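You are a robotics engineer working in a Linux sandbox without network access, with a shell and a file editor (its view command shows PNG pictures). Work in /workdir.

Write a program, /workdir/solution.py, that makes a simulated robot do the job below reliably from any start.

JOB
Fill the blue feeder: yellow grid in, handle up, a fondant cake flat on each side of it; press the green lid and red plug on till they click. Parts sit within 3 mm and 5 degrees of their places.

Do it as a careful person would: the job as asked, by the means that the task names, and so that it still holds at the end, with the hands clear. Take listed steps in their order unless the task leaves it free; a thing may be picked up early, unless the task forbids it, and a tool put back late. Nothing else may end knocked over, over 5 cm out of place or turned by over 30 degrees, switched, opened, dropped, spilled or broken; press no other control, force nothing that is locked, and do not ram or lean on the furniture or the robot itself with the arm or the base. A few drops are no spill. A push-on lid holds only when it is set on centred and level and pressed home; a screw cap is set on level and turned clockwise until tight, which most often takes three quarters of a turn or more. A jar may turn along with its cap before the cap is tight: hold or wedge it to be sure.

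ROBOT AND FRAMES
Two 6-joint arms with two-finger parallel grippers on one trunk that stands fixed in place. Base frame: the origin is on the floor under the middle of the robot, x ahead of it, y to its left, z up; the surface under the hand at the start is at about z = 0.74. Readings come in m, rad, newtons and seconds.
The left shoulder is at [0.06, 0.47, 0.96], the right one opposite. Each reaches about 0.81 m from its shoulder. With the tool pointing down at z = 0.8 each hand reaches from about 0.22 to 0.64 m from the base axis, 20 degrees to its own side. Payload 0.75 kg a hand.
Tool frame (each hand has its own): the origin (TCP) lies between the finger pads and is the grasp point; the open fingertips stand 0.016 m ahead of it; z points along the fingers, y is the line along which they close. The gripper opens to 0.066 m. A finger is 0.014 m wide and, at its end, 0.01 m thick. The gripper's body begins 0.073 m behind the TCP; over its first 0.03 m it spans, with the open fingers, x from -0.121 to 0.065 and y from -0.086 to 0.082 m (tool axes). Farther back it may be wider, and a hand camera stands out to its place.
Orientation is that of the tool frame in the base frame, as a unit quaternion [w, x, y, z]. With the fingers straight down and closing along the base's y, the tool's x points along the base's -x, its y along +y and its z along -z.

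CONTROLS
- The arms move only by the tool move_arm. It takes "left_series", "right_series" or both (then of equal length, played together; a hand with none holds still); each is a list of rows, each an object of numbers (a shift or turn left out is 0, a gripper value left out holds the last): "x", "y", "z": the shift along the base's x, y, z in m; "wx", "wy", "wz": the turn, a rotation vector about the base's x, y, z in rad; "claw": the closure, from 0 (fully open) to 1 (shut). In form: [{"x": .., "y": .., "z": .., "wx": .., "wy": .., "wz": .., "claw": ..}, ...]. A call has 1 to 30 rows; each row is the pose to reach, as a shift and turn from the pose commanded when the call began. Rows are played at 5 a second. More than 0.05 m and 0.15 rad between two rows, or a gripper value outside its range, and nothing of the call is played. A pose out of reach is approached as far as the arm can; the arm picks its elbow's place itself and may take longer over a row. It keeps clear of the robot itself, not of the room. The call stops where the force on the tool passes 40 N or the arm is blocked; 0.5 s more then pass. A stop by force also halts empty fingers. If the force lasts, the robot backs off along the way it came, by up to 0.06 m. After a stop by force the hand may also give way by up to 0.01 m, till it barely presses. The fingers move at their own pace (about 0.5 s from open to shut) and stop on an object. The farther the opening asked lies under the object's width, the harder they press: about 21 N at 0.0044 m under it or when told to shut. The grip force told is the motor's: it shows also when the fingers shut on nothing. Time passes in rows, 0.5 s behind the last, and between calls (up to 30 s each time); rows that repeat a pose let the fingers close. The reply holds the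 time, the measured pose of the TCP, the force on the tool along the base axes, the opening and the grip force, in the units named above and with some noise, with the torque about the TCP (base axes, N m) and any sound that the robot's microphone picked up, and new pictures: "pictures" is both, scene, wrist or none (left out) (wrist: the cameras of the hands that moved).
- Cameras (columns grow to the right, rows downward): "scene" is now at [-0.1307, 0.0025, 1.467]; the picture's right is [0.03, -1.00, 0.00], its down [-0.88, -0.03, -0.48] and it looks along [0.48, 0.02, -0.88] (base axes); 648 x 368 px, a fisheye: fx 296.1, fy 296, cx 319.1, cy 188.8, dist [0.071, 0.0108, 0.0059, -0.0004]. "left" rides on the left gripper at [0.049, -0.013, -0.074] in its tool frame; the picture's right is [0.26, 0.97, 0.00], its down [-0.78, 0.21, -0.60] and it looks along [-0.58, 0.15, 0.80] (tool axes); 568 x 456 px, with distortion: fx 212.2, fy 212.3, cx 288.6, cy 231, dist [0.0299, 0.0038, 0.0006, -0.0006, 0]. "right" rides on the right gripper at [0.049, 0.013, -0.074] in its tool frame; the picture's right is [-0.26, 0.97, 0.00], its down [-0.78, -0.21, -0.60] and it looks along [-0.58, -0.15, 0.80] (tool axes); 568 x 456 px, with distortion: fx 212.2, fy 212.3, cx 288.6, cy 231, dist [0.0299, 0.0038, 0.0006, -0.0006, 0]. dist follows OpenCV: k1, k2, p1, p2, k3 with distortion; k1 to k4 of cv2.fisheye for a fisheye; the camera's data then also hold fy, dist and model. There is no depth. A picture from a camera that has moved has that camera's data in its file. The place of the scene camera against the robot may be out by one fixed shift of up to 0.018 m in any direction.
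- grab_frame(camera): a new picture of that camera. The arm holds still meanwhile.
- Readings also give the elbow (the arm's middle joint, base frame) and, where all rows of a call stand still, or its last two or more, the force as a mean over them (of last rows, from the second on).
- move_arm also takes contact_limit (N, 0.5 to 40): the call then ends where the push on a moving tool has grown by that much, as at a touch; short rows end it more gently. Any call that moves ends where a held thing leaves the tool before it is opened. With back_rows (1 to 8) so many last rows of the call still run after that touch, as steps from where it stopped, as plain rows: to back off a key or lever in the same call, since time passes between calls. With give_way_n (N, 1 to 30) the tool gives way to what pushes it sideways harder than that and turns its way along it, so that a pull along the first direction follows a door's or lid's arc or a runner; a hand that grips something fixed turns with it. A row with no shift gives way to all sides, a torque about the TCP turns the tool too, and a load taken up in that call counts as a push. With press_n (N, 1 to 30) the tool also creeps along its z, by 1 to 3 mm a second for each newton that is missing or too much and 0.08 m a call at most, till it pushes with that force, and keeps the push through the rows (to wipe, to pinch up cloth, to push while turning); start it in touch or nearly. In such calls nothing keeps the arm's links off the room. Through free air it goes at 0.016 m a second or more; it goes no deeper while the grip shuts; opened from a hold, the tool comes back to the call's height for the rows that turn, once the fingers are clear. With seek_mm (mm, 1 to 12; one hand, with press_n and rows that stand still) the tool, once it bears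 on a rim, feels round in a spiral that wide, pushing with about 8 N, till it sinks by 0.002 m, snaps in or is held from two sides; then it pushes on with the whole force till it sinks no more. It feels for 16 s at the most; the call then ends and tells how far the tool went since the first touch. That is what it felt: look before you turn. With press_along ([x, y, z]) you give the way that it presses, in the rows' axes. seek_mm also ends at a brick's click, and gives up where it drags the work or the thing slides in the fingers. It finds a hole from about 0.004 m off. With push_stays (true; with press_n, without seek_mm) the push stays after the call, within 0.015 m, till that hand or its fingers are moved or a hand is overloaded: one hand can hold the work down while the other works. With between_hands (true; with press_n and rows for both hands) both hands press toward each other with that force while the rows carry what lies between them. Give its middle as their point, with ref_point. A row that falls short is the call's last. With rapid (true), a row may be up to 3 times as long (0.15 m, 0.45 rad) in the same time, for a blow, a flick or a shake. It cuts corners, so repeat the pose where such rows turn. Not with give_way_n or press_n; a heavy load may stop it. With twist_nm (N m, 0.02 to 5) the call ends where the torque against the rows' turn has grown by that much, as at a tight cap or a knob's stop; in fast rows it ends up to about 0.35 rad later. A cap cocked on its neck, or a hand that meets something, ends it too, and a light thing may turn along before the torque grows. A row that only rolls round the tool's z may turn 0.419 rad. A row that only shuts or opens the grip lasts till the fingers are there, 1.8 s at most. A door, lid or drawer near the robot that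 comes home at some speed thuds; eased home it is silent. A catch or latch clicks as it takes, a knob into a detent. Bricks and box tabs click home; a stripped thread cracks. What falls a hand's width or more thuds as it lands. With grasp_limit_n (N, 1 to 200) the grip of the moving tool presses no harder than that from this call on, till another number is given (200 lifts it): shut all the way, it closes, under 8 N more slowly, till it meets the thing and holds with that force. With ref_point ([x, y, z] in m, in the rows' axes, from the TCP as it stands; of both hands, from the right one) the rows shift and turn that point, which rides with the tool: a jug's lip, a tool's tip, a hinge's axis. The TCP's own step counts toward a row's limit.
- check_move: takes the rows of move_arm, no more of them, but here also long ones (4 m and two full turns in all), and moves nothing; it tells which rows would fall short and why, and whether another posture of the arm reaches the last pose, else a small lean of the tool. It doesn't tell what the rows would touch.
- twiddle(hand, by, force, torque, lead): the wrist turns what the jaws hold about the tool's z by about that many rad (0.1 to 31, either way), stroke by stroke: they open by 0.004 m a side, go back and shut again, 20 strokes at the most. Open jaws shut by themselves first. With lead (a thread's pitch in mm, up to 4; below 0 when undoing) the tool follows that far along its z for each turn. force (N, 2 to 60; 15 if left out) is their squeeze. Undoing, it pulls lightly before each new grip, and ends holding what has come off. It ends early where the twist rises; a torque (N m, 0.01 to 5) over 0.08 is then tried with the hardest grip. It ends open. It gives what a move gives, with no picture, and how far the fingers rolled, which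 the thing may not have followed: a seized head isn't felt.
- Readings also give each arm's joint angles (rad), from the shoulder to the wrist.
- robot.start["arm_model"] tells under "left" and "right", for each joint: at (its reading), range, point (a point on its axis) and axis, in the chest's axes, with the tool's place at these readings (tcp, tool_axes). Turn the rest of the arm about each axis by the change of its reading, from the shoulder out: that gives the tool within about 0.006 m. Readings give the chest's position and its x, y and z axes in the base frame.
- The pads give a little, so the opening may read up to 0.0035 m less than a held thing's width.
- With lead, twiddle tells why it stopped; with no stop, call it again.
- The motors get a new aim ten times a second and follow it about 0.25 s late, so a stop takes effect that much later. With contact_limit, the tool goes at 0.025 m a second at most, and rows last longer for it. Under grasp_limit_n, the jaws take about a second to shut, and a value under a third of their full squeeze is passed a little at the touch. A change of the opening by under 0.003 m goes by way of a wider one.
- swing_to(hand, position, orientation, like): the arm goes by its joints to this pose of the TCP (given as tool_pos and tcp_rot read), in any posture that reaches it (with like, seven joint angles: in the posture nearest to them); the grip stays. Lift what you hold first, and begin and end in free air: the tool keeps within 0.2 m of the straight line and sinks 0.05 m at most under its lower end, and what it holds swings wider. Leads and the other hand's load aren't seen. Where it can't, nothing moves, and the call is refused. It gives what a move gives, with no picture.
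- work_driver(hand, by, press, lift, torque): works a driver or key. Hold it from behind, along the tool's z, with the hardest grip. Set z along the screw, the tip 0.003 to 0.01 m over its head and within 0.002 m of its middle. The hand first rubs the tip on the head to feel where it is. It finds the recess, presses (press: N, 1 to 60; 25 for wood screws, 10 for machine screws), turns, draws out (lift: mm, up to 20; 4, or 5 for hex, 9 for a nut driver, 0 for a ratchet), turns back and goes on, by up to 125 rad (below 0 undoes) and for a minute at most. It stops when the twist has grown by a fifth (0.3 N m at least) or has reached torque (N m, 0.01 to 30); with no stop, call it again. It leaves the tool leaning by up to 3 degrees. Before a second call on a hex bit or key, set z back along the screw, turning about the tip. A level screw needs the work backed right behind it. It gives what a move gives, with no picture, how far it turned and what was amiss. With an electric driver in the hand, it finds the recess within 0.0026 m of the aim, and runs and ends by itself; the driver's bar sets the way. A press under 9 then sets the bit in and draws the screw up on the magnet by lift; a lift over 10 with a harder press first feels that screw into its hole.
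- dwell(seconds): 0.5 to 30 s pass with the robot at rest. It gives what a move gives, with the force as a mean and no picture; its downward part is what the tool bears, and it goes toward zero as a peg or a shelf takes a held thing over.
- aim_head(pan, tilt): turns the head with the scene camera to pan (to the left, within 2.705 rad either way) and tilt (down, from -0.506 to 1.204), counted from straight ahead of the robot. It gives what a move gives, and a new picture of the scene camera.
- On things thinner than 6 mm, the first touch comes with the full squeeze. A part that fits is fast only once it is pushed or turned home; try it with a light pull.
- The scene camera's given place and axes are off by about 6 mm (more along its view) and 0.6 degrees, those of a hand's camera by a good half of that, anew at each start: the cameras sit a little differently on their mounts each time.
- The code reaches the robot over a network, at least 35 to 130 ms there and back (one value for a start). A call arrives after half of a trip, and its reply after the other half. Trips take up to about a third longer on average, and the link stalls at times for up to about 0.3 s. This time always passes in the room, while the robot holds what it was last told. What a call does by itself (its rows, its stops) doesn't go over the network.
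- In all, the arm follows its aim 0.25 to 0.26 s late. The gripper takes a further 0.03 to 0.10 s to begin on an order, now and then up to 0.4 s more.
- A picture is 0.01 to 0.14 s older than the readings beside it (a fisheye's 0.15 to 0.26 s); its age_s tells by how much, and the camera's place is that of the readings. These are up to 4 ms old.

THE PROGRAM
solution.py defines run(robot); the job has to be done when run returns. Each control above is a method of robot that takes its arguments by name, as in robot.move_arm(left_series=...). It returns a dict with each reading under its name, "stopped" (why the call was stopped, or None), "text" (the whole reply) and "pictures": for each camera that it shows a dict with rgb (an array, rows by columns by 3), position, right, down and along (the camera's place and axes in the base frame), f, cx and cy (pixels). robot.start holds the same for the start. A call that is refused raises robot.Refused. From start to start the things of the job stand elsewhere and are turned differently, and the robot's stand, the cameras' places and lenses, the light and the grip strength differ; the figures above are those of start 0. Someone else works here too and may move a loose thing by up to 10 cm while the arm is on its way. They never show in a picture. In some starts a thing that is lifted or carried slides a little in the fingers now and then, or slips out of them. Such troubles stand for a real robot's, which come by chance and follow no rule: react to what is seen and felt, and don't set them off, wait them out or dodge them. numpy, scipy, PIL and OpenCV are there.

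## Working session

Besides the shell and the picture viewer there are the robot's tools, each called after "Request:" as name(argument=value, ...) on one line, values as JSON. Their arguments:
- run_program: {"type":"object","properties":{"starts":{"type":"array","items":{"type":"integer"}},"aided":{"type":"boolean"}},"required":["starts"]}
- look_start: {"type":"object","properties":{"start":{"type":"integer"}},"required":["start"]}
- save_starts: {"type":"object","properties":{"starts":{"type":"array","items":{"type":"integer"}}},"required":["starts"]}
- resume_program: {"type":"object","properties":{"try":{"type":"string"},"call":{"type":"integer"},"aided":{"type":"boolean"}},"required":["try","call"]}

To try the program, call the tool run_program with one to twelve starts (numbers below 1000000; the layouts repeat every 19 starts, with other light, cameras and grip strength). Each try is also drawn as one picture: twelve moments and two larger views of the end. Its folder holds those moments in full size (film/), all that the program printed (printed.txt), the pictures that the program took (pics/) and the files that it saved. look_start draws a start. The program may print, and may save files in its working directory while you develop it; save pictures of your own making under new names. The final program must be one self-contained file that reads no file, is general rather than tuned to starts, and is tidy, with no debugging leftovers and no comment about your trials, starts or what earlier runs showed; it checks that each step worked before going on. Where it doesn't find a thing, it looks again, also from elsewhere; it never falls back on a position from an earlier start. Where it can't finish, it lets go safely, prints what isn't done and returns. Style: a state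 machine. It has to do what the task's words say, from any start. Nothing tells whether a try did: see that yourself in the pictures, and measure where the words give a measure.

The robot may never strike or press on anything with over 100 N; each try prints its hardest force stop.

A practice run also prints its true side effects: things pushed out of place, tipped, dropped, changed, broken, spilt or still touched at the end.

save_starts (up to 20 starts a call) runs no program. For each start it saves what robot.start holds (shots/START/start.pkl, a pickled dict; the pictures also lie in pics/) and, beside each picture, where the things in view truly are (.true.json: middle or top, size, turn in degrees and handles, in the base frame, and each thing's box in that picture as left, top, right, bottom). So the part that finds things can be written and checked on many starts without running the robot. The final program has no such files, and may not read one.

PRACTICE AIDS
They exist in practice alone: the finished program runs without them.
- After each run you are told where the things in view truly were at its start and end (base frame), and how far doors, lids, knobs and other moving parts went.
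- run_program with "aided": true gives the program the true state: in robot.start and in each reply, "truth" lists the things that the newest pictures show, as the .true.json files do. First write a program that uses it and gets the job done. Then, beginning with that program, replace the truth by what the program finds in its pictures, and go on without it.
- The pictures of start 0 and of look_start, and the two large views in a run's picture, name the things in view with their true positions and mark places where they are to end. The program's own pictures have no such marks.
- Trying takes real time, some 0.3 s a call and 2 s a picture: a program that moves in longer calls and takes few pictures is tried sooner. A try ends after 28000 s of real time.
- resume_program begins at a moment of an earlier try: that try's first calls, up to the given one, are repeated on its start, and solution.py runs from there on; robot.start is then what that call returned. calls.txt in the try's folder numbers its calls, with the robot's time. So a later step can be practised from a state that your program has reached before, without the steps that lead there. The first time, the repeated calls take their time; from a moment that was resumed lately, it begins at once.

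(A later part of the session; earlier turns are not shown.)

```bash
cd /workdir; cut -c1-230 runs/016_start22/trace.txt
```

```text
  0 mount right True
  0 mount left True
  0 == survey 
  4 known ['feeder', 'lid', 'grid', 'first cake', 'second cake', 'plug']
  4 == choose 
  4 plan grid left 14.7 tilt 25
  4 == approach grid
  8    see l:grid 0.98/327/6
  8 == reach grid
 10    see l:grid 0.97/414/2
 19    steer 2.0/29 1.3/24 0.9/20 1.2/16 0.4/11 1.4/8 1.9/5 0.8/2 1.8/-3 1.0/-3 [0.0 0.9 -2.9 0.1 -0.1 -0.2]
 20    see l:grid 0.86/339/1
 20    grip error [-0.1 0.6 -3.2 0.1 0.0 -0.1]
 20 == grasp grid
 21    width 0.0028
 23    see l:grid 0.91/346/1
 23    in hand [-1.9 -0.3 -2.7 0.5 0.1 0.0]
 23 == carry grid
 26    see l:feed 0.89/43/3  r:feed 0.94/266/5  s:feed 0.93/232/7
 29    see l:grid 0.97/340/4  l:feed 0.12/29/-1  r:grid 0.87/72/7  r:feed 0.96/236/1  s:grid 0.76/107/5  s:feed 0.89/76/1
 29    offset [-3.5 -11.6 75.0 -2.6 0.6 -0.4] in hand [-1.4 -0.2 -2.9 0.5 -0.1 -0.0] TRUE -4.0 -11.0 z840 yaw0 feeder [383, -110, 767]
 29 == align grid
 40    steer 2.0/6 3.8/-2 0.8/2 2.1/-4 1.4/-4 0.8/-6 0.8/-5 1.1/-1 1.4/-0 1.4/-4 0.2/-6 [-0.0 0.1 -5.5 -0.4 0.1 0.2]
 41    see l:grid 0.96/350/1  l:feed 0.07/12/-1  r:grid 0.85/104/3  r:feed 0.94/179/2  s:grid 0.56/91/1  s:feed 0.90/64/0
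 41    offset [-0.3 -0.6 50.9 0.4 -0.4 0.1] in hand [-1.4 -0.2 -2.9 0.5 -0.0 -0.1] TRUE -1.0 0.0 z817 yaw0 feeder [383, -110, 767]
 41 == lower grid
 45    steer 0.7/11 0.4/12 1.5/10 0.7/6 0.3/1 [-0.1 0.2 1.1 -0.6 -0.7 0.1]
 46    see l:grid 0.94/297/1  l:feed 0.72/153/2  r:grid 0.90/58/1  r:feed 0.97/234/4  s:grid 0.59/73/1  s:feed 0.90/101/3
 46    offset [-0.6 -0.2 40.8 0.7 -0.6 -0.1] in hand [-1.6 -0.2 -2.8 0.6 0.1 -0.0] TRUE -1.0 0.0 z807 yaw0 feeder [383, -110, 767]
 48    see l:grid 0.91/202/0  l:feed 0.81/88/6  r:grid 0.83/50/0  r:feed 0.97/203/4  s:grid 0.72/42/0  s:feed 0.86/134/1
 48    offset [0.6 -0.6 0.4 0.1 -0.1 0.3] in hand [-1.4 -0.2 -2.8 0.5 0.0 -0.1] TRUE 0.0 0.0 z767 yaw0 feeder [381, -108, 767]
 48 == release grid
 50 == check grid
 51    see l:feed 0.75/168/0  l:grid 0.92/346/1  r:feed 0.96/219/2  r:grid 0.92/74/1  s:feed 0.84/134/4  s:grid 0.57/54/0
 51 FINAL offset grid [0.6 -0.4 0.4 0.0 -0.0 0.3] TRUE 0.0 0.0 z767 yaw0 feeder [381, -108, 767]
 51 == choose grid
 51 plan first cake left 4.8 tilt 25
 51 == approach first cake
 55    see l:firs 0.94/97/6
 55 == reach first cake
 57    see l:firs 0.68/68/0
 61    steer 0.3/10 1.3/5 0.6/2 0.8/1 [0.7 -0.4 1.1 -0.1 -0.2 0.0]
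 62    see l:firs 0.83/107/1
 62    grip error [0.8 -0.4 0.1 0.0 -0.2 -0.1]
 62 == grasp first cake
 63    width 0.0416
 65    see l:firs 0.76/80/0
 65    in hand [-0.9 0.0 0.6 0.1 -0.9 -0.1]
 65 == carry first cake
 67    see l:feed 0.90/45/2  r:feed 0.96/208/8  s:feed 0.91/167/5
 70    see l:firs 0.71/78/0  l:feed 0.57/129/3  r:firs 0.91/91/5  r:feed 0.96/165/6  s:firs 0.31/40/-1  s:feed 0.83/114/3
 70    offset [-2.1 -0.5 69.1 0.0 3.4 -0.1] in hand [-0.9 -0.2 0.2 0.4 -0.4 0.0] TRUE -1.0 -0.5 z835 yaw0 feeder [381, -108, 767]
 70 == align first cake
 73    steer 2.3/4 2.1/-2 0.8/1 [0.7 -0.3 1.3 -0.3 0.2 -0.1]
 74    see l:firs 0.79/81/1  l:feed 0.68/110/2  r:firs 0.92/90/1  r:feed 0.96/158/2  s:firs 0.39/47/-1  s:feed 0.85/112/2
 74    offset [0.8 0.7 56.2 -0.1 -0.3 -0.1] in hand [-0.9 -0.2 0.2 0.4 -0.4 0.1] TRUE -0.0 1.5 z822 yaw0 feeder [381, -108, 767]
 74 == lower_cake first cake
 87    steer 1.1/31 0.5/27 0.8/27 0.8/22 0.4/22 1.2/18 1.3/16 0.3/15 0.3/11 1.0/8 1.8/5 0.7/4 2.4/-2 0.3/0 [0.3 -0.0 0.4 -1.2 -0.3 0.1]
 88    see l:firs 0.67/59/7  l:feed 0.69/76/34  r:firs 0.79/82/8  r:feed 0.95/158/15  s:firs 0.79/32/1  s:feed 0.94/114/2
 88    offset [-1.2 -0.1 24.9 0.6 -1.4 -0.7] in hand [-1.1 -0.2 0.3 0.5 -0.4 0.0] TRUE -1.0 0.5 z791 yaw0 feeder [381, -108, 767]
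 88    tips 3.9
100    steer 1.3/-0 0.8/1 2.2/3 0.4/2 1.7/-1 1.6/-1 1.4/1 1.5/1 1.5/0 2.2/-1 1.7/0 1.5/-3 0.3/-3 [0.2 0.1 -3.1 -1.8 -0.4 0.2]
101    see l:firs 0.58/54/2  l:feed 0.62/67/12  r:firs 0.83/75/9  r:feed 0.96/163/4  s:firs 0.81/41/1  s:feed 0.94/117/2
101    offset [-0.1 -0.1 21.4 0.4 -1.9 -0.1] in hand [-1.0 -0.2 0.3 0.6 -0.3 -0.1] TRUE -0.0 0.5 z788 yaw1 feeder [381, -108, 767]
101    tips 0.4
127    steer 2.4/17 1.4/16 1.4/16 2.0/15 0.4/16 1.3/9 1.2/9 1.0/7 0.5/5 0.6/-0 1.6/2 0.7/2 1.1/-4 0.6/-5 0.6/-4 0.9/-2 1.4/-3 3.5/-2 1.6/-4 0.7/-4 0.6/-4 1.8/-4 1.0/-5 0.6/-4 0.3/-4 [-0.0 -0.3 -3.8 -0.0 -0.2 0.0]
128    see l:firs 0.77/68/2  l:feed 0.54/67/10  r:firs 0.83/69/7  r:feed 0.95/163/4  s:firs 0.76/28/1  s:feed 0.93/112/2
128    offset [-0.7 0.1 21.2 0.1 0.0 -0.0] in hand [-1.0 -0.2 0.3 0.7 -0.3 -0.1] TRUE 1.0 1.5 z788 yaw1 feeder [381, -108, 767]
128    tips 0.4
133    steer 1.8/8 1.8/6 0.8/6 1.0/5 0.5/1 [0.4 -0.1 1.5 -0.1 0.3 0.2]
134    see l:firs 0.76/71/2  l:feed 0.76/102/52  r:firs 0.87/70/5  r:feed 0.95/163/19  s:firs 0.61/26/1  s:feed 0.93/110/1
134    offset [2.3 1.0 26.3 -0.5 -0.2 1.2] in hand [-0.9 -0.2 0.3 0.7 -0.3 -0.1] TRUE 2.0 1.5 z792 yaw1 feeder [381, -108, 767]
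134    tips 5.4
136    steer 2.7/1 1.4/0 0.5/-0 [-0.1 0.4 -0.1 0.5 0.2 -0.3]
137    see l:firs 0.77/68/1  l:feed 0.66/89/28  r:firs 0.82/72/10  r:feed 0.96/163/2  s:firs 0.81/33/2  s:feed 0.93/112/0
137    offset [-2.1 0.0 25.0 -0.3 0.7 -0.3] in hand [-1.0 -0.2 0.3 0.8 -0.3 -0.1] TRUE -1.0 0.5 z791 yaw0 feeder [381, -108, 767]
137    tips 4.2
145    steer 2.1/0 0.9/1 1.0/2 1.0/2 1.7/-0 1.1/1 1.0/1 2.2/0 0.2/1 [-0.0 0.1 0.8 0.1 0.4 0.1]
146    see l:firs 0.81/70/2  l:feed 0.63/68/9  r:firs 0.65/80/8  r:feed 0.96/162/4  s:firs 0.65/27/3  s:feed 0.92/111/0
146    offset [-0.8 -0.7 25.6 -0.4 0.2 -0.0] in hand [-1.0 -0.2 0.3 0.8 -0.2 -0.0] TRUE 1.0 0.5 z792 yaw0 feeder [381, -108, 767]
146    tips 4.7
146 == release first cake
148 == check first cake
149    see l:feed 0.81/126/1  l:firs 0.59/31/4  r:feed 0.96/215/8  r:firs 0.89/75/2  s:feed 0.77/132/3  s:firs 0.68/26/1
149 FINAL offset first cake [1.4 -0.2 0.1 -0.3 0.0 0.4] TRUE 1.0 0.5 z766 yaw0 feeder [381, -108, 767]
149 == choose first cake
149 plan second cake left 10.1 tilt 40
149 == approach second cake
153    see l:seco 0.93/70/10
153 == reach second cake
155    see l:seco 0.74/85/2
161    steer 1.1/9 0.8/6 1.4/3 1.8/-1 1.8/-3 0.6/-2 [0.1 0.5 -1.6 -0.3 0.0 -0.0]
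162    see l:seco 0.87/103/2
162    grip error [-0.1 0.1 -2.6 -0.3 0.2 -0.1]
162 == grasp second cake
163    width 0.0416
165    see l:seco 0.91/77/0
165    in hand [-1.3 0.1 -2.2 -0.1 0.7 -0.2]
165 == carry second cake
168    see l:feed 0.78/20/-1  r:feed 0.68/138/28  s:feed 0.82/158/3
171    see l:seco 0.68/76/0  l:feed 0.74/30/2  r:seco 0.64/103/7  r:feed 0.65/136/10  s:seco 0.81/78/2  s:feed 0.67/95/0
171    offset [-3.7 -1.4 63.0 0.1 2.9 -0.6] in hand [-1.3 -0.2 -2.0 -0.1 0.1 -0.0] TRUE -3.0 0.5 z828 yaw-1 feeder [381, -108, 767]
171 == align second cake
175    steer 2.9/3 1.7/1 1.0/2 1.1/-1 [-0.3 1.0 -1.0 -0.3 0.5 0.2]
176    see l:seco 0.61/65/1  l:feed 0.71/43/2  r:seco 0.85/111/12  r:feed 0.67/132/10  s:seco 0.64/65/1  s:feed 0.65/91/1
176    offset [-1.8 -0.2 53.2 -0.5 -0.1 0.7] in hand [-1.3 -0.2 -1.8 -0.3 0.3 0.0] TRUE -1.0 1.5 z818 yaw0 feeder [381, -108, 767]
176 == lower_cake second cake
206    steer 1.9/26 1.4/29 1.1/29 1.1/27 0.5/26 1.4/26 0.5/25 1.2/20 1.1/17 2.3/11 0.5/12 1.8/10 1.1/9 0.7/5 1.7/0 1.1/1 1.2/1 1.3/0 0.7/0 1.4/1 0.7/1 0.7/1 0.9/0 0.9/1 0.8/1 0.7/1 1.5/2 2.3/-0 2.2/3 1.3/1 [-1.5 -0.1 1.3 -1.4 -0.1
207    see l:seco 0.82/60/3  l:feed 0.90/67/3  r:seco 0.87/71/9  r:feed 0.77/138/7  s:seco 0.84/56/0  s:feed 0.64/87/1
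207    offset [1.0 -2.0 29.1 0.2 -1.3 -0.5] in hand [-1.3 -0.2 -1.9 -0.2 0.4 0.2] TRUE 1.0 -0.5 z794 yaw-1 feeder [381, -108, 767]
207    tips 5.4
217    steer 2.3/1 0.8/1 2.7/2 0.7/1 0.9/2 1.0/-0 0.8/-0 0.8/-0 1.4/-1 1.0/-0 0.3/-0 [0.2 -0.2 -0.4 -1.2 -0.6 0.1]
218    see l:seco 0.84/64/2  l:feed 0.83/66/1  r:seco 0.86/71/8  r:feed 0.80/142/6  s:seco 0.87/57/0  s:feed 0.67/92/4
218    offset [-0.0 -0.4 27.0 0.5 -1.1 -0.1] in hand [-1.3 -0.3 -2.0 -0.2 0.4 0.4] TRUE 0.0 0.5 z792 yaw-1 feeder [381, -108, 767]
218    tips 3.2
218 == release second cake
220 == check second cake
221    see l:feed 0.89/106/2  l:seco 0.83/53/0  r:feed 0.80/194/8  r:seco 0.87/81/12  s:feed 0.71/117/3  s:seco 0.83/32/1
221 FINAL offset second cake [-1.2 -0.2 0.8 0.7 0.7 0.1] TRUE -1.0 0.5 z766 yaw0 feeder [381, -108, 767]
221 == choose second cake
221 plan lid right 0.0 tilt 0
221 == approach lid
224    see r:lid 0.82/161/72
224 == reach lid
226    see r:lid 0.83/170/14
231    steer 1.4/12 0.6/9 2.1/5 0.9/2 0.5/-0 [-0.3 -0.3 -0.2 0.2 -0.4 0.1]
232    see r:lid 0.87/155/9
232    grip error [0.4 -0.9 -1.1 0.4 -0.1 0.2]
232 == grasp lid
233    width 0.0366
235    see r:lid 0.92/164/0
235    in hand [-0.1 -0.2 -1.3 0.4 -0.1 0.3]
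235 == carry lid
239    see r:feed 0.38/26/-1  l:feed 0.80/121/3  s:feed 0.56/28/0
241    see r:lid 0.92/157/0  r:feed -  l:lid 0.92/201/42  l:feed 0.75/49/4  s:lid 0.86/77/1  s:feed 0.50/5/-1
241    offset [-2.9 6.2 32.8 -1.1 -0.6 0.1] in hand [-7.7 -0.2 -2.6 0.5 0.7 -0.0] TRUE -3.0 8.0 z831 yaw0 feeder [381, -108, 767]
241 == align lid
249    steer 2.9/9 1.2/9 3.0/8 0.5/8 1.0/4 0.8/0 0.5/1 [-0.5 0.3 0.8 0.2 -0.5 -0.1]
250    see r:lid 0.93/159/41  r:feed -  l:lid 0.81/183/20  l:feed 0.67/45/8  s:lid 0.85/81/1  s:feed 0.00/0/-1
250    offset [0.1 -0.8 16.0 1.3 1.0 -0.0] in hand [-0.2 -0.2 -1.3 0.4 0.1 0.2] TRUE 0.0 1.0 z814 yaw0 feeder [381, -108, 767]
260    steer 0.8/1 1.0/1 0.5/2 0.8/-2 0.9/-2 0.8/0 0.8/0 0.9/-0 2.1/0 1.4/1 0.5/1 [-0.4 0.2 0.6 1.1 -1.1 0.1]
261    see r:lid 0.92/165/2  r:feed -  l:lid 0.86/200/5  l:feed 0.82/53/4  s:lid 0.85/81/1  s:feed 0.00/0/-1
261    offset [-1.2 0.2 14.6 1.3 1.3 0.1] in hand [-0.1 -0.2 -1.3 0.4 -0.0 0.3] TRUE -2.0 2.0 z814 yaw0 feeder [381, -108, 767]
263    steer 1.3/-0 1.1/-0 0.6/-0 [0.1 -0.6 -0.4 0.8 -1.1 0.0]
264    see r:lid 0.94/168/1  r:feed -  l:lid 0.85/191/2  l:feed 0.83/38/1  s:lid 0.85/77/1  s:feed 0.00/0/-1
264    offset [0.6 0.1 14.5 1.1 0.7 0.0] in hand [-0.1 -0.2 -1.3 0.3 -0.1 0.3] TRUE 0.0 1.0 z814 yaw0 feeder [381, -108, 767]
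264 == lower lid
272    TEXT heard: snap
275    steer 0.7/15 1.4/9 0.7/6 0.7/3 0.6/2 0.6/2 1.5/2 1.5/2 1.0/1 1.0/1 1.0/1 0.4/1 [-0.0 0.4 1.1 0.6 -1.5 0.2]
276    see r:lid 0.90/162/1  r:feed -  l:lid 0.86/201/1  l:feed 0.86/32/0  s:lid 0.85/81/1  s:feed 0.00/0/-1
276    offset [0.2 -0.7 0.8 1.0 -0.1 0.1] in hand [0.2 -0.3 -1.5 0.6 0.6 0.1] TRUE 0.0 0.0 z800 yaw1 feeder [382, -107, 767]
276 == press lid
276 == release lid
278 == check lid
279    see r:feed -  r:lid 0.91/188/1  l:feed 0.87/34/0  l:lid 0.91/262/2  s:feed 0.00/0/-1  s:lid 0.88/112/0
279 FINAL offset lid [0.4 -0.4 0.4 0.8 -0.3 -0.1] TRUE 0.0 0.0 z800 yaw1 feeder [382, -107, 767]
279 == choose lid
279 plan plug right 0.0 tilt 0
279 == approach plug
282    see r:plug 0.86/68/3
282 == reach plug
284    see r:plug 0.91/74/5
289    steer 2.1/17 0.4/13 1.2/10 1.1/7 0.8/3 0.6/0 [-0.3 0.4 0.5 0.5 0.3 0.4]
290    see r:plug 0.90/70/0
290    grip error [-0.2 0.2 -0.0 0.6 0.4 0.4]
290 == grasp plug
291    width 0.0284
293    see r:plug 0.86/62/0
293    in hand [-0.5 -0.2 -0.2 0.1 -0.4 0.0]
293 == carry plug
295    see r:lid -  l:lid 0.94/312/2  s:lid 0.89/93/0
297    see r:plug 0.69/50/0  r:lid 0.91/164/1  l:plug 0.87/62/1  l:lid 0.75/244/1  s:plug 0.73/39/1  s:lid 0.88/58/0
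297    offset [-1.2 0.2 32.4 0.0 0.4 0.0] in hand [-0.6 -0.2 -0.4 0.2 -0.7 0.0] TRUE -2.0 0.1 z850 yaw-49 feeder [382, -107, 800]
297 == align plug
303    steer 1.2/17 0.3/15 1.3/10 0.6/6 1.1/3 0.8/-1 0.5/-1 [-0.4 0.1 -0.9 0.3 -0.5 -0.3]
304    see r:plug 0.64/45/0  r:lid 0.94/107/1  l:plug 0.69/38/0  l:lid 0.95/255/1  s:plug 0.68/35/0  s:lid 0.84/43/0
304    offset [-0.4 -0.3 14.1 -0.4 -0.3 -0.0] in hand [-0.6 -0.2 -0.4 0.2 -0.7 0.0] TRUE -1.0 0.0 z832 yaw-49 feeder [382, -107, 800]
304 == lower plug
307    steer 0.4/14 0.4/9 0.6/5 0.5/1 [-0.2 -0.2 1.0 0.3 -0.1 0.5]
308    see r:plug 0.66/44/0  r:lid 0.94/101/0  l:plug 0.82/41/0  l:lid 0.97/220/0  s:plug 0.44/22/-1  s:lid 0.81/40/0
308    offset [0.3 -0.2 0.8 0.0 -0.5 0.0] in hand [-0.5 -0.2 -0.4 0.1 -0.6 0.0] TRUE 0.0 0.0 z818 yaw-49 feeder [382, -107, 800]
308 == press plug
309    TEXT heard: snap
309    press 10 [-2.8, -5.0, 23.6] [0.3896, -0.1105, 0.8344] [1.6 0.3 6.8 0.9 -0.7 0.1]
310    eased [2.0, 1.6, -1.5] [0.3895, -0.1103, 0.834]
310 == release plug
312 == check plug
313    see r:lid 0.96/162/1  r:plug 0.88/49/2  l:lid 0.97/235/1  l:plug 0.74/47/0  s:lid 0.88/59/1  s:plug 0.88/45/0
313 FINAL offset plug [-0.1 -0.1 -0.8 0.1 -0.0 -0.0] TRUE 0.0 0.0 z817 yaw-49 feeder [382, -108, 800]
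313 == choose plug
313 == finish plug
```

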